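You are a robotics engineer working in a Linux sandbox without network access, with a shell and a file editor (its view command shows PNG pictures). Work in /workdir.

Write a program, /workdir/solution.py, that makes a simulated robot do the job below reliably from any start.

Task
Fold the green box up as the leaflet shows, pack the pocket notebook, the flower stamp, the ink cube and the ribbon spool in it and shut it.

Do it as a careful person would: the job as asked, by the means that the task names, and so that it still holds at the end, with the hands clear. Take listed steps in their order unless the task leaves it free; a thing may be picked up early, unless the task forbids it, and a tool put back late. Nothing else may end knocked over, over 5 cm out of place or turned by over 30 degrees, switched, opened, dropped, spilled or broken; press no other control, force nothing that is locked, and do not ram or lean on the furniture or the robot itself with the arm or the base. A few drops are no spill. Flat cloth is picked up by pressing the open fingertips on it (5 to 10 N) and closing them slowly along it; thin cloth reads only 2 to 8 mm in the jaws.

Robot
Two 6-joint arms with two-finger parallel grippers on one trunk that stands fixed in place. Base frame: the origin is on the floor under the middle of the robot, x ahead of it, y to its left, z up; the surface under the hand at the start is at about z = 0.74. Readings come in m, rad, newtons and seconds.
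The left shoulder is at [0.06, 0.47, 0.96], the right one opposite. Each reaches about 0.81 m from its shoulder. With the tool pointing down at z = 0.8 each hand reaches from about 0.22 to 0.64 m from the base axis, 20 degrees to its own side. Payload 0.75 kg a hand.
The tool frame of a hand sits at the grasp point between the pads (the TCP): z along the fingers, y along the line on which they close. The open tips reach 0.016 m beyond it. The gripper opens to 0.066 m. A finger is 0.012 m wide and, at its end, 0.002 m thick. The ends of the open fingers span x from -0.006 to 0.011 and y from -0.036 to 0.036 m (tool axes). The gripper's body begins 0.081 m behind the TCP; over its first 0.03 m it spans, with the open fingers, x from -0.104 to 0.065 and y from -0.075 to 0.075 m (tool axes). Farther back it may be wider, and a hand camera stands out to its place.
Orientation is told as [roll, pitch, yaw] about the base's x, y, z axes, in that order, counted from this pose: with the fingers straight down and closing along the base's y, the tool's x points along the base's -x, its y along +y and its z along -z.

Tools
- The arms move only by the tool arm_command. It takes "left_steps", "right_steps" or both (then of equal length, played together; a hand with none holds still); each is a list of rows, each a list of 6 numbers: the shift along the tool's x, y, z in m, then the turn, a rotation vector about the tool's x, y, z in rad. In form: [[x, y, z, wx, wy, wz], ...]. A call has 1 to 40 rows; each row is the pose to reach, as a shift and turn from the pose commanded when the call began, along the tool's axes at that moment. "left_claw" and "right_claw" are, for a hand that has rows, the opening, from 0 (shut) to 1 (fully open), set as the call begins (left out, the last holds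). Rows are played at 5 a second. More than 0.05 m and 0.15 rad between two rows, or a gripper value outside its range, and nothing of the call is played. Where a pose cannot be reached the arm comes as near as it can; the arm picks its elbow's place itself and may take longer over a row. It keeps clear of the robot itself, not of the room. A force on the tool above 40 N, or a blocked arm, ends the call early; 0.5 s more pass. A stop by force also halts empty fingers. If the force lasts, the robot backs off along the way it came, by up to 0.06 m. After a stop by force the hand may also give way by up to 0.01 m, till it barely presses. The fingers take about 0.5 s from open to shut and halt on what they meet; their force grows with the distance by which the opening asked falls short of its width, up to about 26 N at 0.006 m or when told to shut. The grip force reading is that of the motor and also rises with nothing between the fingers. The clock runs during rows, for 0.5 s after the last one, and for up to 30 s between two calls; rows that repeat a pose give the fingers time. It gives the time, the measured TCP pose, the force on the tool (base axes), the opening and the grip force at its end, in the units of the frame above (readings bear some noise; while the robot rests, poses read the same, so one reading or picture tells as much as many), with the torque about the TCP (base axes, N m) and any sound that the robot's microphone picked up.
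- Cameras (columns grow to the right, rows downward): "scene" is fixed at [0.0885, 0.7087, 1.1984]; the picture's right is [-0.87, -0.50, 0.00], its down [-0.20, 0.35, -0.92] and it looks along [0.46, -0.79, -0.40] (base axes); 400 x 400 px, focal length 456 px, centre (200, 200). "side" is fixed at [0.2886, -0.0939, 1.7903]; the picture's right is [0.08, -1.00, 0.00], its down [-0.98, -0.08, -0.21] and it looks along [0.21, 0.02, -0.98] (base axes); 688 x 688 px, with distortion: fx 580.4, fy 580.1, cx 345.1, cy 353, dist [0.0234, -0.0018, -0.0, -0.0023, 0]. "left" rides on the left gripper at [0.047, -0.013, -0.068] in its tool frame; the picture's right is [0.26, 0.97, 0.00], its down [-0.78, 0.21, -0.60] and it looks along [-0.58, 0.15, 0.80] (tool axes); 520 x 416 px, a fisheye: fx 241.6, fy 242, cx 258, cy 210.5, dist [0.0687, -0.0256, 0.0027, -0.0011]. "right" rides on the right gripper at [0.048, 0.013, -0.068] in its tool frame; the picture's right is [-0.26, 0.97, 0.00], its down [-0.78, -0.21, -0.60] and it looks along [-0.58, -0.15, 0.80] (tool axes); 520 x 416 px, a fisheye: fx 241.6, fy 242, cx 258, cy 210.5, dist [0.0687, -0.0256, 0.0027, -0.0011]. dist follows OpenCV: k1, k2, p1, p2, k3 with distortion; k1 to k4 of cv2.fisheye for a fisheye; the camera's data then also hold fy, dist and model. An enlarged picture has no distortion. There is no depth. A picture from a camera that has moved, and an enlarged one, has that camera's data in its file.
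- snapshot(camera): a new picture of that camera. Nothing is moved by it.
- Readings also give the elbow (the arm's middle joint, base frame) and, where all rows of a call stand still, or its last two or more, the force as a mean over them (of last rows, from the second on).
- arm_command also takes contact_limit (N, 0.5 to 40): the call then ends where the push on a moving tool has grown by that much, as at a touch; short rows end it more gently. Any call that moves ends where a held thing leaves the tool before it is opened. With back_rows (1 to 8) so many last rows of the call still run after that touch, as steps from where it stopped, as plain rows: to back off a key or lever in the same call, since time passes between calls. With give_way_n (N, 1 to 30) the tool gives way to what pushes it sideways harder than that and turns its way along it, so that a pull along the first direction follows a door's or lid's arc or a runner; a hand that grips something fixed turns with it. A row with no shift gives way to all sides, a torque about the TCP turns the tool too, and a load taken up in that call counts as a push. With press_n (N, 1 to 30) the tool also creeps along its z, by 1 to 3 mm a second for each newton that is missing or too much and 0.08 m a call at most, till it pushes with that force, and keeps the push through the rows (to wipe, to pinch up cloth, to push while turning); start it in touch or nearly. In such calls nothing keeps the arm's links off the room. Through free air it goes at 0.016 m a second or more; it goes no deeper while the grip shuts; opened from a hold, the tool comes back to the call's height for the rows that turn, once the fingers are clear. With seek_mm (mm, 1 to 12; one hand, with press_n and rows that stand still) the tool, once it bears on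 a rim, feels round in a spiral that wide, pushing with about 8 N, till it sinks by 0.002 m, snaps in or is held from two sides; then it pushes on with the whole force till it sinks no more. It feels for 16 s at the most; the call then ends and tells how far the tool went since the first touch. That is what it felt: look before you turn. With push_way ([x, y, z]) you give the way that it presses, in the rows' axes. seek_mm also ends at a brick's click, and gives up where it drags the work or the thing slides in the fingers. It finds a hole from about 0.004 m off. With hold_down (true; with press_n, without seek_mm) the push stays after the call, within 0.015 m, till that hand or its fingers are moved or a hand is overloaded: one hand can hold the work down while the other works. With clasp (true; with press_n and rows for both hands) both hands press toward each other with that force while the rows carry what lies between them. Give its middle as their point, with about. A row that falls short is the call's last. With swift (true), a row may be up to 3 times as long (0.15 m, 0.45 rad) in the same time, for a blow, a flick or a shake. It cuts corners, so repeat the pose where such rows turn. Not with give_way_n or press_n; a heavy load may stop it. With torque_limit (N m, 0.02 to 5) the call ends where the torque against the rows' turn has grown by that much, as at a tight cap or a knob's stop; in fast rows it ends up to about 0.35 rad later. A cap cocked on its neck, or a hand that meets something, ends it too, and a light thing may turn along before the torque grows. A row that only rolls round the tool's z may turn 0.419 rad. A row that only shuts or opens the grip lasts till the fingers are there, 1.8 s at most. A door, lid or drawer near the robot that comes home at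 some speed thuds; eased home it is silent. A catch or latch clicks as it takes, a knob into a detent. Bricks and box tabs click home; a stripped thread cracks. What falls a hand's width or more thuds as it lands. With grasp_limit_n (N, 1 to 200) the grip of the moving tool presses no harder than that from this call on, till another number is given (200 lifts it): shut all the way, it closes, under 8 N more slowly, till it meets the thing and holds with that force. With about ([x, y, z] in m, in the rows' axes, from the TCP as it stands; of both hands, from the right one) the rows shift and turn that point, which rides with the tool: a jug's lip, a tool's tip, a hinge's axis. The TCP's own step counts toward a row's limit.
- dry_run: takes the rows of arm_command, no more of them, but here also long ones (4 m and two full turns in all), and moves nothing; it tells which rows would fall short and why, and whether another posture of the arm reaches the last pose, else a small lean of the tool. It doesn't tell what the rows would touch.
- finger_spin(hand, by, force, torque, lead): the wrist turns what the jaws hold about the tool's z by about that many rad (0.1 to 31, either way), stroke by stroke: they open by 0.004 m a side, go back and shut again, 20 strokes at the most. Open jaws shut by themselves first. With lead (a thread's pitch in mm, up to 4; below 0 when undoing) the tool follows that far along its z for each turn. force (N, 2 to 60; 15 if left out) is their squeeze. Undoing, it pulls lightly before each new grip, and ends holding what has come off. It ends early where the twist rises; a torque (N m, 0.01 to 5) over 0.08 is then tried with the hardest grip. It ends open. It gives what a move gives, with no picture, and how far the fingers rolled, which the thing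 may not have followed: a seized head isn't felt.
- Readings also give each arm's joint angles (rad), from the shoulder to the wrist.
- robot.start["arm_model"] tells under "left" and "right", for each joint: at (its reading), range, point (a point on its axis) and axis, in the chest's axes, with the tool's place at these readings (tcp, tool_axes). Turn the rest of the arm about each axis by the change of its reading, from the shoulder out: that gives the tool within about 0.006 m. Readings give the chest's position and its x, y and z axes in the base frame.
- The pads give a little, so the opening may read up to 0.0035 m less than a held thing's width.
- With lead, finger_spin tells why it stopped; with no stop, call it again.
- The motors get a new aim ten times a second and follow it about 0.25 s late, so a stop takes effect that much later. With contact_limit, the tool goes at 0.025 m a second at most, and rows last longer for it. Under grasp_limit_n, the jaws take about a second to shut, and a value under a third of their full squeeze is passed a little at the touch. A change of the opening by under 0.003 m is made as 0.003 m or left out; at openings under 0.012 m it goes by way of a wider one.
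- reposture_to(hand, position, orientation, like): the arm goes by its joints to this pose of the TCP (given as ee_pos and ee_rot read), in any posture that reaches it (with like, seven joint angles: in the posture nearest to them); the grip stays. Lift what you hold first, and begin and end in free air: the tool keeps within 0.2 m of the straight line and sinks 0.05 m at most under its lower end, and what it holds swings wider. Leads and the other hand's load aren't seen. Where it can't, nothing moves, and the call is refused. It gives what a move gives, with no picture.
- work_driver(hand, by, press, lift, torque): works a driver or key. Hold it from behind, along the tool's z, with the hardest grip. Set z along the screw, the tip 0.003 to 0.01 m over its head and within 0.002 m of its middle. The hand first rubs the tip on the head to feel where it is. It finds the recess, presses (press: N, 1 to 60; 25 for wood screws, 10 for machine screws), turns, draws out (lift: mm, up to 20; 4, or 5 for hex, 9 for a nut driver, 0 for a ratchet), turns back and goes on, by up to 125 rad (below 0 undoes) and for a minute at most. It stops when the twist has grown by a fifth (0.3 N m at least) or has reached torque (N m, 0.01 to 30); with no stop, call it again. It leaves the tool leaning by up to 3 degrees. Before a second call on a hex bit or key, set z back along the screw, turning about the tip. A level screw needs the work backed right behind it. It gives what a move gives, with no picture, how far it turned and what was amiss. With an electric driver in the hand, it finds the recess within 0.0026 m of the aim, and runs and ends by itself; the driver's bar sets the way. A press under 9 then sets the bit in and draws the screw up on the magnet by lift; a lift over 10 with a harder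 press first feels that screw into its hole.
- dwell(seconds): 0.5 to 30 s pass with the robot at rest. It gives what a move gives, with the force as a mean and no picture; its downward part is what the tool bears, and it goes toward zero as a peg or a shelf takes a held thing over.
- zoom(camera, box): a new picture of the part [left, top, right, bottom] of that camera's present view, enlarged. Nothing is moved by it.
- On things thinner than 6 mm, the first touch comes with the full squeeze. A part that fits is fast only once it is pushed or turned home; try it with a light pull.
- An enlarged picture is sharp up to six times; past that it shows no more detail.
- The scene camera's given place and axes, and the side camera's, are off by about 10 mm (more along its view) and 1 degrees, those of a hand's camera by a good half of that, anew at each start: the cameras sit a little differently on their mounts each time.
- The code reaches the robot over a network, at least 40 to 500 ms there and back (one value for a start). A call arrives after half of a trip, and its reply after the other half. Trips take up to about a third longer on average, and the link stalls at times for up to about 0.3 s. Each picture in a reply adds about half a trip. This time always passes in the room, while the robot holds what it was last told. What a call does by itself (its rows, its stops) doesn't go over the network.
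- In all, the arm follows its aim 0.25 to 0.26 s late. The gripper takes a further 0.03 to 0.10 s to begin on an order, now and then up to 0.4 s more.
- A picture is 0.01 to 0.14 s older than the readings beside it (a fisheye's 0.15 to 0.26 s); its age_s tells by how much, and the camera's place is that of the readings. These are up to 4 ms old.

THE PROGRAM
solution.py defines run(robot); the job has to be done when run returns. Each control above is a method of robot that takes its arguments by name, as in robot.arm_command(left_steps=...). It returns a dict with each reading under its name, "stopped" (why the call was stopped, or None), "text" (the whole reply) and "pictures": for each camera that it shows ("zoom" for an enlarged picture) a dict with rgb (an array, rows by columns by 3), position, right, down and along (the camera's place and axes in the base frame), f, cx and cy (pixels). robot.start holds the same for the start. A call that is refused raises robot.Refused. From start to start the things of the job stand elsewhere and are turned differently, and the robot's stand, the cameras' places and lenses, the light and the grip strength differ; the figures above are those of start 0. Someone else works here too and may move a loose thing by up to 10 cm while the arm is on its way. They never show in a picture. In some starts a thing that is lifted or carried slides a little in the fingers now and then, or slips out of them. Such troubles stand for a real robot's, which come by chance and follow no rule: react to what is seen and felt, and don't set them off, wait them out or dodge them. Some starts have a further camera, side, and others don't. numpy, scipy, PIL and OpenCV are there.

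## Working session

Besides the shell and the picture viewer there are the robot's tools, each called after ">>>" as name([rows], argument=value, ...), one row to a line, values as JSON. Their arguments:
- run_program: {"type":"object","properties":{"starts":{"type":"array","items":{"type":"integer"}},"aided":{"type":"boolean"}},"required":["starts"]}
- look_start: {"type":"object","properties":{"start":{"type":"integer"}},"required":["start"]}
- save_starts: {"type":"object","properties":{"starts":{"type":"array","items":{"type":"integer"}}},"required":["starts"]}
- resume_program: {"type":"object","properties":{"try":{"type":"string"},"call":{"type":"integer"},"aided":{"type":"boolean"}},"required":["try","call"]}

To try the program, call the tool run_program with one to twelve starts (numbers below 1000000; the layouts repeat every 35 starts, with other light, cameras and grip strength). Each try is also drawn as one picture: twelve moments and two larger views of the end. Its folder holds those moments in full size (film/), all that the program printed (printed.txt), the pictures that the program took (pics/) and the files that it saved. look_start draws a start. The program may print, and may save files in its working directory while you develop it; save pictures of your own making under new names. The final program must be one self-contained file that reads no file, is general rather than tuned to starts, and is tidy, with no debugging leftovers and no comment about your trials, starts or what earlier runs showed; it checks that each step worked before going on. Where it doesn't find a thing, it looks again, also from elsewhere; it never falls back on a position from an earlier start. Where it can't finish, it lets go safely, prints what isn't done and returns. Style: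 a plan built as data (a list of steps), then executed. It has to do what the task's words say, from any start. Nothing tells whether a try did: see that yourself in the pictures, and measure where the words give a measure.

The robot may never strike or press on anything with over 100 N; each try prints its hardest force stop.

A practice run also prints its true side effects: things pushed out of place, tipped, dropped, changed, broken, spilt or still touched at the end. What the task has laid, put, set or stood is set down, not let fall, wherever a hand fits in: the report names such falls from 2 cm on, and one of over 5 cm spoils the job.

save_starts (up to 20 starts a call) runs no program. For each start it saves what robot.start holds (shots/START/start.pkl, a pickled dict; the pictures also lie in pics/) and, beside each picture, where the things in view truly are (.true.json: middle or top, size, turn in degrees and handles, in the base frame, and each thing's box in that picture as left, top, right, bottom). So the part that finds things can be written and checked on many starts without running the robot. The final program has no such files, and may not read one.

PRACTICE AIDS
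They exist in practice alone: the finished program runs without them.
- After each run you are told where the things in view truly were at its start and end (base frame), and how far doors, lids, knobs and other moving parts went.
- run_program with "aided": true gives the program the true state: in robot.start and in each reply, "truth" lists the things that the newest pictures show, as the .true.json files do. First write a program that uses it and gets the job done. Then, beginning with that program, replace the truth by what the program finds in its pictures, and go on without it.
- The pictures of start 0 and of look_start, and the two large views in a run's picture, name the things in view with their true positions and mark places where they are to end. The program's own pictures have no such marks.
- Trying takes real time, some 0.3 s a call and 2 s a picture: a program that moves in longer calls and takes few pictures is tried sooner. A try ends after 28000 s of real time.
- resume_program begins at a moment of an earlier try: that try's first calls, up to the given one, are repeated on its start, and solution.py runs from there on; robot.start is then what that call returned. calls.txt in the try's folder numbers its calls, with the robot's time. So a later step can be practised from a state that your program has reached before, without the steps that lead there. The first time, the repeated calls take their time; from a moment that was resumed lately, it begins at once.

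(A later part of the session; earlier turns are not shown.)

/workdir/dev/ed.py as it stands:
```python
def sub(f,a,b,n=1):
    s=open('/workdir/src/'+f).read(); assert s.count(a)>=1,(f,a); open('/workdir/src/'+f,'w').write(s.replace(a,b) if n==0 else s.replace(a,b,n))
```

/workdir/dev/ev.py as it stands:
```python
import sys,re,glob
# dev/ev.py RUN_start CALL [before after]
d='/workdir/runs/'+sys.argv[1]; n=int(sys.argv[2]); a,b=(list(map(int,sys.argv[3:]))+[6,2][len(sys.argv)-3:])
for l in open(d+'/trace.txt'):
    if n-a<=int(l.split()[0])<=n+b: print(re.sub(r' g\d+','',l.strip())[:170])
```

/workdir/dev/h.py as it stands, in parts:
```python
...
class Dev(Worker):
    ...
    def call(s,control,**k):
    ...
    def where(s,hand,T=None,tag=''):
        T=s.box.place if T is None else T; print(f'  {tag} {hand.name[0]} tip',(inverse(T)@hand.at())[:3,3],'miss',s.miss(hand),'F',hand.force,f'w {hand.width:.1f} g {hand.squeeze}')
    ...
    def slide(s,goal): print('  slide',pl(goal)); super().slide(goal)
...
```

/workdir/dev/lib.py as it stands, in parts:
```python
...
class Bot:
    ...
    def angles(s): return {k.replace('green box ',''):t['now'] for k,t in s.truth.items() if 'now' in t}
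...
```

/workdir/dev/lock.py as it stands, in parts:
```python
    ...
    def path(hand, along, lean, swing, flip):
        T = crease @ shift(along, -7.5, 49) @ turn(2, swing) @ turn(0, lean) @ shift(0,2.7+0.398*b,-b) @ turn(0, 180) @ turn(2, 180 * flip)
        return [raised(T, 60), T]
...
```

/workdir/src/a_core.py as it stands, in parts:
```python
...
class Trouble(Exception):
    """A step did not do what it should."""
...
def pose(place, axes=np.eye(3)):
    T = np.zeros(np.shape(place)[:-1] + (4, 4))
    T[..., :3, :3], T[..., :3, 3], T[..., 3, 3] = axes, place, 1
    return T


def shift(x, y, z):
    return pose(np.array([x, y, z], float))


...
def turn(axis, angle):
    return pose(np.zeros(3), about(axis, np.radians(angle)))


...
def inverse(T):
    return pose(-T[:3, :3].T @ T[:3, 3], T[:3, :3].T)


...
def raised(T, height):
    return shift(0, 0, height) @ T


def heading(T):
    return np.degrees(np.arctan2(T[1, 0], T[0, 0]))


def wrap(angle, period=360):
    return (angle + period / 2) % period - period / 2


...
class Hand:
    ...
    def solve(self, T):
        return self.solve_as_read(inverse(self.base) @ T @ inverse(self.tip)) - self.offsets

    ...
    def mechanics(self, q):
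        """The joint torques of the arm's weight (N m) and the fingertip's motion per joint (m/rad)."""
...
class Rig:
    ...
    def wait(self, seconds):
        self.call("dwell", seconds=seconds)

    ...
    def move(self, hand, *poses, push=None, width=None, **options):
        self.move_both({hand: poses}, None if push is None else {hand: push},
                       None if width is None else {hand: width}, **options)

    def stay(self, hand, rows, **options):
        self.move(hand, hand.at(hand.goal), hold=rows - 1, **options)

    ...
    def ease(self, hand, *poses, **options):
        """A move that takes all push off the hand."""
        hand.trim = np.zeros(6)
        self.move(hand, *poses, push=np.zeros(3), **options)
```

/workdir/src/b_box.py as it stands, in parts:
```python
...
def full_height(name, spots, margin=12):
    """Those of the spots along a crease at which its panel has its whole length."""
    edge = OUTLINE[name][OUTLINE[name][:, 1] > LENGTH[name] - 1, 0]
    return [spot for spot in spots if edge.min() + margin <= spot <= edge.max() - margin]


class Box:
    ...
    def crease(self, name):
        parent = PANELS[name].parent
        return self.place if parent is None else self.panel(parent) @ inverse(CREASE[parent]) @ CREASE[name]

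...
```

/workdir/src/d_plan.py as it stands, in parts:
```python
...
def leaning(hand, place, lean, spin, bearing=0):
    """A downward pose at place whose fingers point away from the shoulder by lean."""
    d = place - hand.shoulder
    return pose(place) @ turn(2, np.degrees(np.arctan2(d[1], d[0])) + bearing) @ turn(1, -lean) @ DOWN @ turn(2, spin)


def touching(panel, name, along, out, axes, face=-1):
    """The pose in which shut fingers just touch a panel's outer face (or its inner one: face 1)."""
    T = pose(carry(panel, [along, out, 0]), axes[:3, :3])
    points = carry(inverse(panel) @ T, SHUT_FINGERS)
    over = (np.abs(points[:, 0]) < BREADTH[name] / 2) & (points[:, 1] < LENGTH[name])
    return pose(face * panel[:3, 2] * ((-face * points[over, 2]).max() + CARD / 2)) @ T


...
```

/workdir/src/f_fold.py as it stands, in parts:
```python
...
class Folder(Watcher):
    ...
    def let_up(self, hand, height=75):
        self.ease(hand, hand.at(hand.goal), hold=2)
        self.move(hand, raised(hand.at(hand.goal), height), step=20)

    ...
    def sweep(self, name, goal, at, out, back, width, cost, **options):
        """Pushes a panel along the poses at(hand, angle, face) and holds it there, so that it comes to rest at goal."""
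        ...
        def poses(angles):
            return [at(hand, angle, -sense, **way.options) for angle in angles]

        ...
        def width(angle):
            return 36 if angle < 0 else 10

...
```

```bash
cd /workdir; sed -n '/^#26/,$p' runs/106_start32/log.txt | cut -c1-170; grep "look" runs/106_start32/log.txt | tail -12 | head -7 | cut -c1-150; n=$(grep "^#26" runs/106_start32/log.txt | grep -o "\[[0-9]*" | tr -d '['); python dev/ev.py 106_start32 $((n+20)) 20 45 | grep -v "travel\|anchor" | cut -c1-150
```

```text
#26 shut the lid [1379 p306 2671s real 2681 cpu 369]
  way 1379 l 1.00 al=0,le=40,sw=0,sp=0
  way 1379 r 0.74 wa=front wall,al=60,le=40,fl=0
  look 1408 (410,-78,0.5) err(0.4,-0.0,0.3) wt=87/79 iw=86/100 lid=70/69 lf=79/78
  way 1408 r 1.00 le=50,sw=0,sp=0
While trying to shut the lid: the lid catches on a wall.
  look 1437 (414,-81,-0.4) err(0.6,-0.5,-0.2) wt=87/79 iw=86/100 bw=50/50 lid=43/43
  way 1439 l 1.00 al=0,le=40,sw=0,sp=0
  way 1439 r 0.51 wa=left side,al=-40,le=-50,fl=1
  look 1469 (413,-89,-2.4) err(0.5,0.2,0.2) wt=87/80 iw=86/99 lid=73/74 lf=81/79
  way 1469 r 1.00 le=50,sw=0,sp=0
  look 1498 (413,-93,-2.1) err(0.5,-0.8,-0.0) lbe=86/88 wt=87/80 iw=86/99 bw=52/53 lid=59/58
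  slide (385,40,0.0)
  way 1498 r 0.85 wa=left side,al=-30,le=-15,fl=0
  look 1519 (386,38,-0.6) err(0.3,0.2,0.4) wt=87/80 iw=86/99
  way 1519 l 1.00 al=0,le=40,sw=0,sp=0
  way 1519 r 0.52 wa=right side,al=40,le=50,fl=0
  TEXT 1535 stopped in row 13 (left hand): the force on the tool passed its limit at 40 N (the readings are from after the stop)
While trying to shut the lid: the arm stopped in row 13 (left hand): the force on the tool passed its limit at 40 N.
  look 1553 (406,4,0.3) err(0.5,-0.4,-0.1) wt=87/80 iw=86/99 bw=52/52 lid=57/57
  way 1555 l 1.00 al=0,le=40,sw=0,sp=0
  way 1555 r 0.49 wa=right side,al=40,le=50,fl=0
  TEXT 1571 stopped in row 13 (left hand): the force on the tool passed its limit at 40 N (the readings are from after the stop)
While trying to shut the lid: the arm stopped in row 13 (left hand): the force on the tool passed its limit at 40 N.
  look 1589 (431,-34,-0.1) err(1.1,-0.8,0.2) wt=87/80 iw=86/99 bw=52/52 lid=57/57
  slide (385,40,0.0)
  way 1591 r 0.85 wa=left side,al=-30,le=-15,fl=0
  look 1615 (389,37,-0.9) err(0.7,0.5,0.4) wt=87/80 iw=86/99
  way 1615 l 1.00 al=0,le=40,sw=0,sp=0
  way 1615 r 0.52 wa=right side,al=40,le=50,fl=0
  TEXT 1631 stopped in row 13 (left hand): the force on the tool passed its limit at 40 N (the readings are from after the stop)
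While trying to shut the lid: the arm stopped in row 13 (left hand): the force on the tool passed its limit at 40 N.
  look 1649 (410,3,-0.7) err(0.6,-0.5,0.3) wt=87/80 iw=86/99 bw=52/52 lid=57/57
GAVE UP shut the lid
end [1657 p369 3242s real 3199 cpu 557]
  look 1332 (462,39,-12.3) err(0.4,0.5,0.2) wt=87/80 iw=86/98
  look 1354 (411,-79,0.4) err(0.4,0.3,0.4) wt=87/80 iw=86/99
  look 1379 (410,-79,0.4) err(0.1,0.4,0.4) wt=87/80 iw=86/99
  look 1408 (410,-78,0.5) err(0.4,-0.0,0.3) wt=87/79 iw=86/100 lid=70/69 lf=79/78
  look 1437 (414,-81,-0.4) err(0.6,-0.5,-0.2) wt=87/79 iw=86/100 bw=50/50 lid=43/43
  look 1469 (413,-89,-2.4) err(0.5,0.2,0.2) wt=87/80 iw=86/99 lid=73/74 lf=81/79
  look 1498 (413,-93,-2.1) err(0.5,-0.8,-0.0) lbe=86/88 wt=87/80 iw=86/99 bw=52/53 lid=59/58
1387 2692s take_hold:54<shut_lid:165 | r* [-57 -80 31] m[0 -1 0] F[-3 -4 3] w24
1388 2693s settle:359<take_hold:55 | r* [-56 -78 31] m[0 1 0] F[-3 -5 4] w24
1389 2695s take_hold:56<shut_lid:165 | r* [-55 -77 31] m[1 1 0] F[-2 -4 4] w9
1390 2696s shut_lid:166<perform:183 | r* [-55 -77 31] m[1 2 0] F[-1 0 7] w9
1393 2707s shut_lid:168<perform:183 | l* [5 -1 126] m[5 2 0] F[3 -2 2] w0 | r [-55 -77 31] m[1 2 0] F[-1 -1 9] w9
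1394 2708s keep_still:334<shut_lid:169 | l* [5 -1 126] m[5 2 0] F[4 -3 0] w0 | r [-55 -77 31] m[1 2 0] F[0 0 8] w9
1395 2709s drop_hold:61<shut_lid:171 | l [4 -1 126] m[4 2 0] F[3 -3 0] w0 | r* [-55 -76 30] m[1 2 -1] F[0 0 1] w24
1396 2711s drop_hold:62<shut_lid:171 | l [4 -1 126] m[4 2 1] F[3 -2 -1] w0 | r* [-92 -81 72] m[0 -2 -1] F[3 6 -6] w24
1399 2720s lower_lid:122<shut_lid:173 | l* [2 1 108] m[2 3 -3] F[-2 4 4] w0
1400 2721s lower_lid:122<shut_lid:173 | l* [1 0 98] m[1 2 -2] F[2 -2 6] w0
1401 2722s lower_lid:122<shut_lid:173 | l* [1 -1 90] m[1 1 0] F[3 -2 5] w0
1402 2724s lower_lid:122<shut_lid:173 | l* [1 -2 80] m[1 1 0] F[3 -2 6] w0
1403 2724s keep_still:334<lower_lid:125 | l* [1 -1 79] m[1 2 -1] F[1 -2 1] w0
1405 2730s visit:72<lookout:84 | l [1 -1 79] m[1 2 -1] F[1 -1 -1] w0
1411 2741s tuck_flap:148<shut_lid:175 | l [0 -1 80] m[0 2 0] F[1 -2 0] w0 | r* [0 -99 75] m[0 -1 0] F[-6 -4 4] w0
1412 2742s settle:359<tuck_flap:149 | l [0 -1 80] m[0 2 0] F[1 -2 -1] w0 | r* [1 -99 74] m[1 -1 -1] F[-7 -2 3] w0
1413 2743s settle:359<tuck_flap:149 | l [0 -1 80] m[0 2 0] F[1 -1 0] w0 | r* [1 -97 76] m[1 1 1] F[2 2 -6] w0
1414 2744s settle:359<tuck_flap:149 | l [0 -1 80] m[0 2 0] F[1 -2 0] w0 | r* [-2 -97 76] m[-2 1 1] F[6 3 -6] w0
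1415 2746s tuck_flap:150<shut_lid:175 | l [0 -1 80] m[0 2 0] F[0 0 -1] w0 | r* [-1 -69 76] m[-1 2 1] F[-5 -5 4] w0
1416 2747s settle:359<tuck_flap:151 | l [0 -1 80] m[0 2 0] F[1 0 0] w0 | r* [-1 -69 75] m[-1 2 0] F[-6 -4 4] w0
1417 2748s settle:359<tuck_flap:151 | l [0 -1 80] m[0 2 0] F[1 -1 0] w0 | r* [-3 -70 74] m[-3 1 -1] F[1 -1 3] w0
1418 2749s settle:359<tuck_flap:151 | l [0 -1 80] m[0 2 0] F[1 0 1] w0 | r* [0 -70 74] m[0 1 0] F[-6 -3 3] w0
1419 2752s tuck_flap:152<shut_lid:175 | l* [0 -3 72] m[0 0 4] F[-2 5 10] w0 | r* [4 -73 64] m[4 -4 1] F[-5 -6 4] w0
1420 2754s tuck_flap:153<shut_lid:175 | l [0 -3 72] m[0 0 4] F[-2 3 10] w0 | r* [-2 -124 97] m[-2 1 0] F[9 4 -5] w0
1423 2759s lower_lid:122<shut_lid:178 | l* [1 -5 72] m[2 -2 15] F[-2 5 20] w0
1425 2761s let_go:162<perform:174 | l* [2 -5 72] m[0 1 0] F[-1 3 0] w0
1426 2763s let_go:162<perform:174 | l* [1 25 105] m[-1 1 -1] F[10 -12 -4] w0
1431 2774s visit:72<lookout:84 | l [-48 204 192] m[-1 1 -1] F[1 0 4] w66
1433 2780s visit:72<lookout:84 | l [-48 204 191] m[-1 2 -2] F[0 1 1] w66
```

View /workdir/runs/106_start32/film.png

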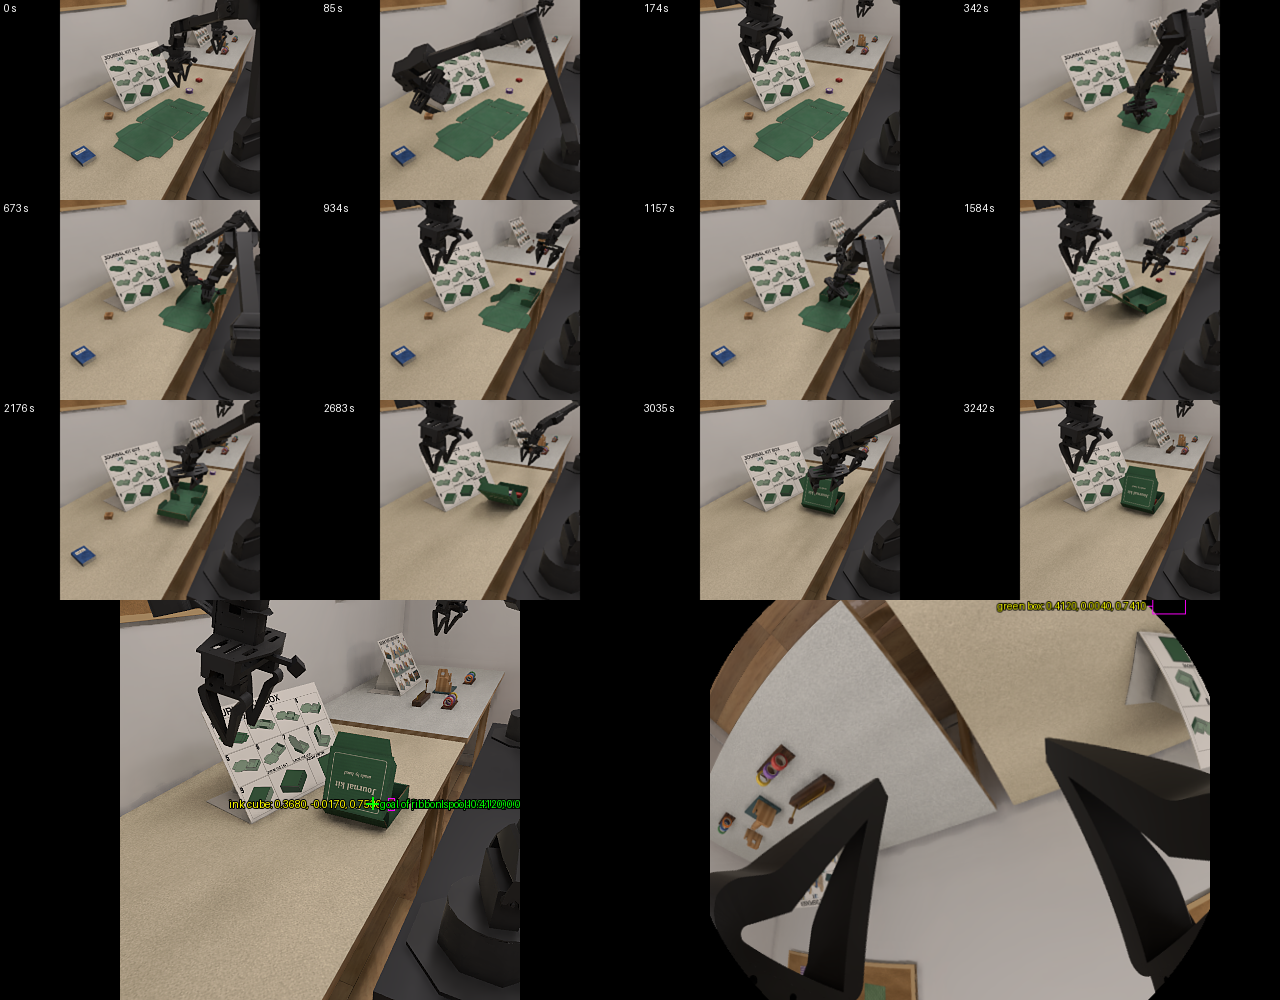

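```bash
cd /workdir; python dev/ev.py 106_start32 1450 3 42 | grep -v "travel\|anchor\|visit" | cut -c1-150; for s in 2 3 5 8 17 28; do echo $s; grep "tuck_flap:15[23]\|lower_lid:122<shut_lid:178\|<shut_lid:179" runs/106_start$s/trace.txt | sed -E 's/ w[0-9]+ g[0-9]+//g' | cut -c1-130 | sed -n '1p;3,5p;8p'; done
```

```text
1447 2806s take_hold:54<shut_lid:165 | r* [-84 -37 35] m[2 0 3] F[-5 -3 6] w24
1448 2807s settle:359<take_hold:55 | r* [-84 -35 34] m[2 2 2] F[-3 -4 7] w24
1449 2808s settle:359<take_hold:55 | r* [-84 -35 33] m[2 2 2] F[4 2 8] w24
1450 2809s settle:359<take_hold:55 | r* [-85 -35 33] m[2 2 2] F[7 5 6] w24
1451 2811s take_hold:56<shut_lid:165 | r* [-87 -37 33] m[0 0 1] F[2 3 10] w2
1452 2812s shut_lid:166<perform:183 | r* [-87 -37 33] m[-1 0 1] F[4 4 12] w2
1455 2820s shut_lid:168<perform:183 | l* [0 -9 112] m[0 3 -2] F[-10 12 2] w0 | r [-89 -38 33] m[-2 -1 1] F[2 2 12] w2
1456 2821s keep_still:334<shut_lid:169 | l* [0 -9 113] m[0 3 -2] F[-5 8 -1] w0 | r [-89 -38 33] m[-2 -1 1] F[2 2 13] w2
1457 2822s drop_hold:61<shut_lid:171 | l [0 -9 114] m[0 3 -1] F[-7 8 -1] w0 | r* [-94 -36 31] m[-7 1 -1] F[-4 -1 6] w24
1458 2824s drop_hold:62<shut_lid:171 | l [0 -9 114] m[0 3 -1] F[-4 4 -2] w0 | r* [-89 -79 67] m[-2 0 0] F[5 4 -7] w24
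1461 2832s lower_lid:122<shut_lid:173 | l* [1 -9 101] m[1 2 -2] F[3 -2 5] w0
1462 2833s lower_lid:122<shut_lid:173 | l* [1 -10 91] m[1 1 -2] F[2 -2 5] w0
1463 2834s lower_lid:122<shut_lid:173 | l* [-1 -9 80] m[-1 2 -4] F[-2 1 5] w0
1464 2835s keep_still:334<lower_lid:125 | l* [0 -10 79] m[0 2 -4] F[9 -10 0] w0
1472 2851s tuck_flap:148<shut_lid:175 | l [0 -2 80] m[0 2 -3] F[2 -2 0] w0 | r* [0 -99 74] m[0 -1 1] F[-5 -3 3] w0
1473 2854s tuck_flap:150<shut_lid:175 | l [0 -2 80] m[0 2 -3] F[1 -2 0] w0 | r* [0 -69 75] m[0 2 1] F[-6 -4 4] w0
1474 2854s settle:359<tuck_flap:151 | l [0 -1 80] m[0 2 -3] F[2 -2 0] w0 | r* [0 -68 74] m[0 3 0] F[-3 -2 4] w0
1475 2855s settle:359<tuck_flap:151 | l [0 -1 80] m[0 2 -3] F[1 -2 0] w0 | r* [-2 -70 72] m[-2 1 -1] F[-6 -2 2] w0
1476 2856s settle:359<tuck_flap:151 | l [0 -1 80] m[0 2 -3] F[1 -2 0] w0 | r* [2 -70 75] m[2 1 1] F[3 1 -6] w0
1477 2860s tuck_flap:152<shut_lid:175 | l* [0 -4 72] m[0 -1 9] F[-8 11 14] w0 | r* [5 -74 63] m[5 -5 2] F[-4 -7 5] w0
1478 2862s tuck_flap:153<shut_lid:175 | l [-1 -3 62] m[-1 0 -1] F[-1 2 4] w0 | r* [-1 -124 94] m[-1 1 -2] F[7 2 -5] w0
1481 2867s lower_lid:122<shut_lid:178 | l* [-1 -2 56] m[-1 1 -1] F[1 -2 8] w0
1482 2868s lower_lid:122<shut_lid:178 | l* [-1 -4 54] m[-1 0 3] F[-4 4 12] w0
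1483 2869s keep_still:334<lower_lid:125 | l* [-1 -4 53] m[-1 0 3] F[0 2 8] w0
1484 2870s press:30<shut_lid:179 | l* [-1 -4 53] m[-1 -1 3] F[-6 6 5] w0
1485 2871s press:31<shut_lid:179 | l* [-1 -4 53] m[-1 -1 3] F[-4 5 11] w0
1486 2872s press:32<shut_lid:179 | l* [-1 -3 52] m[-1 0 1] F[1 -1 16] w0
1487 2883s shut_lid:180<perform:183 | l [-1 -2 48] m[-2 1 -3] F[2 -3 13] w0
1488 2884s let_up:35<shut_lid:182 | l* [-1 -2 49] m[-1 1 -2] F[-2 4 1] w0
1489 2885s let_up:36<shut_lid:182 | l* [-1 -2 147] m[-1 1 -3] F[1 0 -6] w0
1490 2896s shut_lid:183<perform:183 | l [0 -3 153] m[0 0 2] F[7 -5 -2] w0
2
1203 2784s tuck_flap:152<shut_lid:175 | l* [-1 -68 62] m[-1 1 2] F[4 -4 2] | r* [1 2 65] m[1 2 -1] F[0 0 4]
1207 2796s lower_lid:122<shut_lid:178 | r* [4 4 52] m[4 4 -6] F[0 -1 4]
1208 2798s lower_lid:122<shut_lid:178 | r* [4 3 49] m[4 3 -3] F[-2 0 8]
1210 2800s press:30<shut_lid:179 | r* [3 2 50] m[3 2 -2] F[6 5 3]
3
1158 2585s tuck_flap:152<shut_lid:175 | l* [0 1 69] m[0 2 -1] F[1 0 4] | r* [0 -69 68] m[0 0 1] F[-5 -5 5]
1162 2594s lower_lid:122<shut_lid:178 | l* [-2 3 50] m[-2 4 -7] F[1 -1 5]
1163 2596s lower_lid:122<shut_lid:178 | l* [-2 2 46] m[-2 3 -5] F[3 -2 4]
1165 2598s press:30<shut_lid:179 | l* [-3 3 45] m[-2 4 -5] F[-2 3 0]
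5
1200 2629s tuck_flap:152<shut_lid:175 | l* [0 2 70] m[1 2 -2] F[1 -1 4] | r* [0 -70 69] m[0 -1 0] F[-3 -5 4]
1204 2638s lower_lid:122<shut_lid:178 | l* [-4 5 49] m[-3 4 -8] F[0 0 4]
1205 2639s lower_lid:122<shut_lid:178 | l* [-3 4 46] m[-3 4 -5] F[-2 3 8]
1207 2641s press:30<shut_lid:179 | l* [-4 2 46] m[-3 2 -4] F[-5 5 2]
8
1300 2941s tuck_flap:152<shut_lid:175 | l* [0 -2 70] m[0 1 -1] F[1 0 4] | r* [2 -69 68] m[2 0 2] F[-5 -4 4]
1304 2951s lower_lid:122<shut_lid:178 | l* [-3 1 51] m[-3 4 -7] F[1 -1 5]
1305 2952s lower_lid:122<shut_lid:178 | l* [-3 0 45] m[-3 4 -5] F[-5 5 8]
1307 2954s press:30<shut_lid:179 | l* [-2 -1 46] m[-2 3 -4] F[-5 4 2]
17
1162 2284s tuck_flap:152<shut_lid:175 | l* [-1 -69 55] m[-1 0 0] F[4 -7 4] | r* [4 -2 62] m[2 2 -3] F[-1 1 4]
1166 2295s lower_lid:122<shut_lid:178 | r* [5 0 52] m[3 4 -6] F[0 -1 5]
1167 2296s lower_lid:122<shut_lid:178 | r* [6 0 50] m[3 3 -2] F[1 2 9]
1169 2298s press:30<shut_lid:179 | r* [5 -1 51] m[3 2 -1] F[-1 -1 1]
28
1204 2476s tuck_flap:152<shut_lid:175 | l* [-1 -3 66] m[-1 2 -3] F[2 -3 3] | r* [0 -70 61] m[0 -1 0] F[-6 -4 4]
1208 2484s lower_lid:122<shut_lid:178 | l* [-3 0 47] m[-3 4 -11] F[-3 4 4]
1209 2485s lower_lid:122<shut_lid:178 | l* [-3 -1 45] m[-3 4 -6] F[-2 1 6]
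1211 2487s press:30<shut_lid:179 | l* [-3 -1 45] m[-3 3 -6] F[2 -2 0]
```

```bash
cd /workdir; sed -n '/^#22/,/^#26/p' runs/106_start8/log.txt | cut -c1-170; sed -n '/^#22/,/^#26/p' runs/106_start2/log.txt | cut -c1-170; grep -h "thud" -B3 runs/106_*/log.txt | cut -c1-140
```

```text
#22 pack the pocket notebook [1081 p238 2428s real 2341 cpu 267]
  slide (410,-50,0.0)
  way 1081 r 1.00 wa=left side,al=0,le=0,fl=0
  look 1101 (413,-51,-0.6) err(0.6,-0.7,0.1) wt=85/75 iw=94/104
  way 1101 l 0.74 go=0,si=180,le=15,fl=0
  things 1106 pn(381,502,-91.2) err(-0.3,0.5,-1)
  things 1116 pn(417,-11,90.3) err(0.6,-0.3,-1)
  look 1124 (413,-51,-0.5) err(0.7,-0.8,0.2) wt=85/75 iw=94/104
#23 pack the ribbon spool [1124 p251 2541s real 2422 cpu 284]
  way 1124 r 0.96 go=0,si=150,le=0,fl=1
  things 1129 rs(409,-453,105.3) err(-0.6,0.4,5)
  things 1140 rs(419,-76,81.3) err(-0.8,-1.1,5)
  look 1148 (413,-51,-0.5) err(0.8,-0.7,0.1) wt=84/75 iw=94/104
#24 pack the flower stamp [1148 p257 2601s real 2459 cpu 290]
  slide (410,-20,0.0)
  way 1148 r 1.00 wa=left side,al=0,le=0,fl=0
  look 1171 (414,-24,-1.1) err(0.6,-0.4,-0.3) wt=84/75 iw=94/104
  way 1171 l 0.71 go=1,si=90,le=15,fl=0
  things 1176 fs(521,425,-76.2) err(0.4,0.4,-1)
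  things 1192 fs(366,-43,178.8) err(0.3,0.2,-0)
  look 1200 (414,-23,-1.2) err(0.6,-0.4,0.0) wt=84/75 iw=94/104
#25 pack the ink cube [1200 p270 2719s real 2533 cpu 304]
While trying to pack the ink cube: the ink cube's place in the box is taken.
  look 1216 (414,-23,-1.2) err(0.6,-0.3,0.1) wt=84/75 iw=94/104
While trying to pack the ink cube: the ink cube's place in the box is taken.
  look 1234 (414,-23,-1.2) err(0.6,-0.1,0.1) wt=84/75 iw=94/104
  way 1236 r 0.85 go=0,si=90,le=8,fl=0
  things 1241 ic(326,-517,91.8) err(-0.9,-0.6,2)
  things 1255 ic(471,-43,88.8) err(-0.9,1.2,-0)
  look 1263 (414,-23,-1.2) err(0.7,-0.4,0.0) wt=84/75 iw=93/104
#26 shut the lid [1263 p288 2854s real 2612 cpu 319]
#22 pack the pocket notebook [1015 p228 2356s real 2553 cpu 384]
  way 1015 l 0.98 go=0,si=180,le=0,fl=0
  things 1020 pn(523,347,-66.1) err(-0.1,-0.8,1)
  things 1035 pn(419,51,89.9) err(0.6,0.3,-0)
  look 1043 (417,87,-179.4) err(-0.1,-0.0,0.0) iw=104/100
#23 pack the ribbon spool [1043 p234 2414s real 2584 cpu 388]
  slide (410,20,180.0)
  way 1043 l 1.00 wa=right side,al=0,le=0,fl=0
  look 1065 (410,21,-179.4) err(-0.5,0.1,0.0) iw=104/100
  way 1065 r 0.65 go=0,si=135,le=25,fl=0
  things 1070 rs(377,-497,100.4) err(0.0,0.2,3)
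  things 1086 rs(409,47,82.4) err(-0.2,0.7,3)
  look 1094 (409,22,-179.4) err(-0.3,-0.2,0.1) iw=104/100
#24 pack the flower stamp [1094 p247 2524s real 2658 cpu 403]
  way 1094 l 0.95 go=0,si=0,le=0,fl=1
  things 1099 fs(305,420,-168.1) err(-0.7,0.7,1)
  things 1111 fs(357,46,91.4) err(-1.8,0.4,1)
  look 1119 (409,22,-179.4) err(-0.3,-0.1,0.0) iw=104/100
#25 pack the ink cube [1119 p253 2578s real 2691 cpu 408]
  slide (410,-40,180.0)
  way 1119 l 1.00 wa=right side,al=0,le=0,fl=1
  look 1141 (411,-37,-179.3) err(-0.4,-0.1,-0.4) iw=104/100
  way 1141 r 0.61 go=0,si=0,le=-25,fl=0
  things 1146 ic(566,-361,46.4) err(-0.7,-0.7,1)
  things 1158 ic(464,-14,1.4) err(2.9,-0.5,0)
  look 1166 (412,-36,-179.3) err(-0.5,-0.2,-0.4) iw=104/100
#26 shut the lid [1166 p266 2688s real 2764 cpu 426]
  TEXT 546 heard: click, click
  TEXT 550 stopped in row 8 (right hand): the force on the tool passed its limit at 40 N (the readings are from after the stop)
While trying to lock the inner wall: the arm stopped in row 8 (right hand): the force on the tool passed its limit at 40 N.
  TEXT 559 heard: thud
--
  TEXT 585 heard: click, click
  TEXT 588 stopped in row 8 (right hand): the force on the tool passed its limit at 40 N (the readings are from after the stop)
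While trying to lock the inner wall: the arm stopped in row 8 (right hand): the force on the tool passed its limit at 40 N.
  TEXT 597 heard: thud
--
While trying to lock the inner wall: the arm stopped in row 5 (left hand): the force on the tool passed its limit at 40 N.
  TEXT 718 stopped in row 5 (left hand): the force on the tool passed its limit at 40 N (the readings are from after the stop)
While trying to lock the inner wall: the arm stopped in row 5 (left hand): the force on the tool passed its limit at 40 N.
  TEXT 725 heard: thud
```

```bash
cd /workdir; cat dev/ed.py; cat > /tmp/e1.py <<'EOF'
import sys; sys.path.insert(0,'/workdir/dev'); from ed import sub
# lock
sub('f_fold','''            T = crease @ shift(along, 2.8, 49.5) @ turn(2, swing) @ turn(0, lean) @ turn(0, 180) @ turn(2, 180 * flip)
''','''            flank = crease @ shift(along, -7.5, 49) @ turn(2, swing) @ turn(0, lean)
            T = flank @ shift(0, 10.7, -20) @ turn(0, 180) @ turn(2, 180 * flip)
''')
sub('f_fold','''        for force in (10, 18, 25, 29, 31, 33):
            self.stay(hand, 4, push=-force * Z)
            if self.clicks >= 2 and force > 26 or np.linalg.norm(hand.force) > 33:
                break
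        self.wait(3)
        self.stay(clamp, 3, width=0, grasp_limit_n=200, push=-8 * Z)
        self.ease(hand, down, hold=2)
        self.move(hand, down @ shift(0, 0, -22), raised(down @ shift(0, 0, -22), 50), step=8)
''','''        for force in (10, 16, 20, 23, 26, 28, 30, 32, 34):
            self.stay(hand, 4, push=-force * Z)
            if np.linalg.norm(hand.force) > (31 if self.clicks >= 2 else 35):
                break
        self.wait(10)
        self.let_up(hand, 50)
''')
sub('f_fold','''        self.box.angle.update({"wall top": 76, "inner wall": 104, "left front ear": 90, "right front ear": 90})''',
'''        self.box.angle.update({"wall top": 84, "inner wall": 96, "left front ear": 90, "right front ear": 90})''')
sub('f_fold','''        """Presses on the clamped wall's top with the flank of the other hand's finger till the tabs click home."""''',
'''        """Presses on the clamped wall's top till the tabs click home, with a finger's flank well behind its thin tip."""''')
# pinch
sub('f_fold','''        self.stay(hand, 4, width=span - 10, grasp_limit_n=10, push=4 * inward - 25 * Z)''',
'''        self.stay(hand, 4, width=span - 10, grasp_limit_n=10, push=4 * inward - min(25, 54 - hand.force[2]) * Z)''')
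# sweep
sub('f_fold','''        for stretch in filter(len, [angles[angles < 0], *np.array_split(angles[angles >= 0], 4)]):
            normal = (crease @ turn(0, stretch[-1]))[:3, 2]
            self.move(hand, *poses(stretch), width=width(stretch[0]), swing=7, push=load * normal)
            if self.correct(hand, 0.5, normal) > 14:
                raise Trouble(f"the {name} is stuck")
        self.settle(hand, 4, 0.8, normal)
        self.wait(10)
''','''        for stretch in filter(len, [angles[angles < 0], *np.array_split(angles[angles >= 0], 4), *[[over]] * 6]):
            ahead = sense * (crease @ turn(0, stretch[-1]))[:3, 2]
            self.move(hand, *poses(stretch), width=width(stretch[0]), swing=7, push=load * ahead, hold=len(stretch) == 1)
            lag = self.miss(hand) @ ahead
            if lag > 14:
                raise Trouble(f"the {name} is stuck")
            if stretch[-1] == over and lag < 0.8:
                break
            load = np.clip(load + 0.6 * lag / hand.give(ahead), -3, 18)
        self.wait(10)
''')
sub('f_fold','''        def at(hand, angle, face, along, lean, spin):
            return touching(crease @ turn(0, angle), name, along, out, leaning(hand, crease[:3, 3], lean, spin), face)

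        self.sweep(name, goal, at, out, -28 if goal > self.box.angle[name] else 10, lambda angle: 0,
                   lambda along, lean, spin: 0.006 * lean + 0.002 * abs(along),
                   along=full_height(name, (-40, -20, 0, 20, 40)), lean=(0, 10, 20, 30), spin=range(0, 360, 45))
''','''        def at(hand, angle, face, along, lean, twist):
            axes = leaning(hand, crease[:3, 3], lean, 0)
            axes = axes @ turn(2, heading(inverse(axes) @ crease) - 90 + twist)
            panel, steep = [crease @ turn(0, a) for a in (angle, max(angle, 105) if face < 0 else angle)]
            return pose(LENGTH[name] * (panel - steep)[:3, 1]) @ touching(steep, name, along, out, axes, face)

        self.sweep(name, goal, at, out, -28 if goal > self.box.angle[name] else 10, lambda angle: 0,
                   lambda along, lean, twist: 0.006 * lean + 0.002 * abs(along) + 0.006 * abs(wrap(twist, 180)),
                   along=full_height(name, (-40, -20, 0, 20, 40)), lean=(0, 10, 20, 30), twist=range(0, 360, 30))
''')
sub('f_fold','''        """Over-folds a standing panel with the shut fingertips, or pushes it back if it leans in too far."""''',
'''        """Over-folds a standing panel with the shut fingertips, or pushes it back if it leans in too far.

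        Till the panel leans inward, the fingers ride along with its edge, on which they would not slide.
        """''')
sub('a_core','''    def bearing(self, q):''','''    def give(self, along):
        """By how many mm the fingertips give way to each newton along a direction."""
        return 1000 * SOFT @ (self.mechanics(self.goal)[1] @ along) ** 2

    def bearing(self, q):''')
# miss/correct/settle lose their direction
sub('a_core','''    def miss(hand, along=None):
        """How far the fingertips are from their goal: in all, or only along a direction."""
        off = (hand.at(hand.goal) - hand.at())[:3, 3]
        return off if along is None else (off @ along) * along

    def correct(self, hand, gain=0.7, along=None):
        """Learns from the readings how much the next commands must lead; returns the miss in mm."""
        off = self.miss(hand, along)
        miss = hand.solve(pose(off - self.miss(hand)) @ hand.at(hand.goal)) - hand.read
        hand.way = np.where(np.abs(miss) > 0.002, np.sign(miss), hand.way)
        hand.trim = np.clip(hand.trim + gain * miss * (np.abs(miss) > 0.001), -2 * SOFT - 0.03, 2 * SOFT + 0.03)
        return np.linalg.norm(off)

    def settle(self, hand, tries=3, within=1.2, along=None):
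        for _ in range(tries):
            if np.linalg.norm(self.miss(hand, along)) < within:
                break
            self.correct(hand, 0.7, along)
            self.stay(hand, 2)
''','''    def miss(hand):
        """The way from the fingertips to their goal."""
        return (hand.at(hand.goal) - hand.at())[:3, 3]

    @staticmethod
    def correct(hand):
        """Learns from the readings how much the next commands must lead."""
        miss = hand.goal - hand.read
        hand.way = np.where(np.abs(miss) > 0.002, np.sign(miss), hand.way)
        hand.trim = np.clip(hand.trim + 0.7 * miss * (np.abs(miss) > 0.001), -2 * SOFT - 0.03, 2 * SOFT + 0.03)

    def settle(self, hand, tries=3, within=1.2):
        for _ in range(tries):
            if np.linalg.norm(self.miss(hand)) < within:
                break
            self.correct(hand)
            self.stay(hand, 2)
''')
sub('a_core','''        stopped = self.call("arm_command", **steps, **options)["stopped"]
''','''        reply = self.call("arm_command", **steps, **options)
        stopped = reply["stopped"] or "out of reach" in reply["text"] and "fell short of its goal"
''')
sub('d_plan','np.array([180, 700, 835])','np.array([190, 700, 835])')
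EOF
python /tmp/e1.py; grep -n "correct(\|settle(.*normal" src/*.py; sed -n '/^def thing_block/,/^def finger_edges/p' src/c_see.py
```

```text
def sub(f,a,b,n=1):
    s=open('/workdir/src/'+f).read(); assert s.count(a)>=1,(f,a); open('/workdir/src/'+f,'w').write(s.replace(a,b) if n==0 else s.replace(a,b,n))
src/a_core.py:346:    def correct(self, hand, gain=0.7, along=None):
src/a_core.py:358:            self.correct(hand, 0.7, along)
src/f_fold.py:204:            if self.correct(hand, 0.5, normal) > 14:
src/f_fold.py:206:        self.settle(hand, 4, 0.8, normal)
src/f_fold.py:283:            self.correct(hand)
def thing_block(name, place):
    size = THINGS[name].size
    return Block(name, place, size * [-0.5, -0.5, 0], size * [0.5, 0.5, 1])


def find_thing(view, name, table, area=AREA, gap=2.0):
    """The patch of a thing's colour that best has its shape: the doubt in mm, and its place."""
    kind, eye, ways = THINGS[name], view.place[:3, 3], ring(36)
    points = grid(*[np.arange(*span, gap) for span in area], TABLE + kind.size[2])
    mask = view.sample(view.coloured(kind.hue, kind.saturation), points) > 0.5
    mask[mask] = inset(table, points[mask]) > 3
    yaws = np.radians(np.arange(0, 360, 1.5))
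    top = footprint(name) @ np.swapaxes(about(2, yaws)[:, :2, :2], 1, 2)
    best = np.inf, None
    for outline in cv2.findContours(mask.astype(np.uint8), cv2.RETR_EXTERNAL, cv2.CHAIN_APPROX_SIMPLE)[0]:
        rim = points[outline[:, 0, 1], outline[:, 0, 0]]
        if cv2.contourArea(cv2.convexHull(outline)) * gap ** 2 < 0.5 * kind.size[0] * kind.size[1]:
            continue
        foot = (top + (eye[:2] - rim[:, :2].mean(0) - top) * kind.size[2] / (eye[2] - TABLE))[:, :kind.corners]
        beyond = (rim[:, :2] @ ways.T).max(0) - (np.concatenate([top, foot], 1) @ ways.T).max(1)
        centres = 2 * beyond @ ways / len(ways)
        rest = beyond - centres @ ways.T - np.clip(beyond.mean(1, keepdims=True), -2.5, 1)
        doubts = np.sqrt((rest ** 2).mean(1)) + view.pixel(rim[0]) / 2
        i = doubts.argmin()
        if doubts[i] < best[0]:
            best = doubts[i], pose(np.r_[centres[i], TABLE], about(2, yaws[i]))
    return best


# ---------------------------------------------------------------- calibrating

def finger_edges(view, image, width, step):Traceback (most recent call last):
  File "/tmp/e1.py", line 3, in <module>
    sub('f_fold','''            T = crease @ shift(along, 2.8, 49.5) @ turn(2, swing) @ turn(0, lean) @ turn(0, 180) @ turn(2, 180 * flip)
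    ~~~^^^^^^^^^^^^^^^^^^^^^^^^^^^^^^^^^^^^^^^^^^^^^^^^^^^^^^^^^^^^^^^^^^^^^^^^^^^^^^^^^^^^^^^^^^^^^^^^^^^^^^^^^^^^^^^^^^^^^^^^^^^^^^^^^^^
    ''','''            flank = crease @ shift(along, -7.5, 49) @ turn(2, swing) @ turn(0, lean)
    ^^^^^^^^^^^^^^^^^^^^^^^^^^^^^^^^^^^^^^^^^^^^^^^^^^^^^^^^^^^^^^^^^^^^^^^^^^^^^^^^^^^^^^^^^^^
                T = flank @ shift(0, 10.7, -20) @ turn(0, 180) @ turn(2, 180 * flip)
                ^^^^^^^^^^^^^^^^^^^^^^^^^^^^^^^^^^^^^^^^^^^^^^^^^^^^^^^^^^^^^^^^^^^^
    ''')
    ^^^^
  File "/workdir/dev/ed.py", line 2, in sub
    s=open('/workdir/src/'+f).read(); assert s.count(a)>=1,(f,a); open('/workdir/src/'+f,'w').write(s.replace(a,b) if n==0 else s.replace(a,b,n))
      ~~~~^^^^^^^^^^^^^^^^^^^
FileNotFoundError: [Errno 2] No such file or directory: '/workdir/src/f_fold'
```

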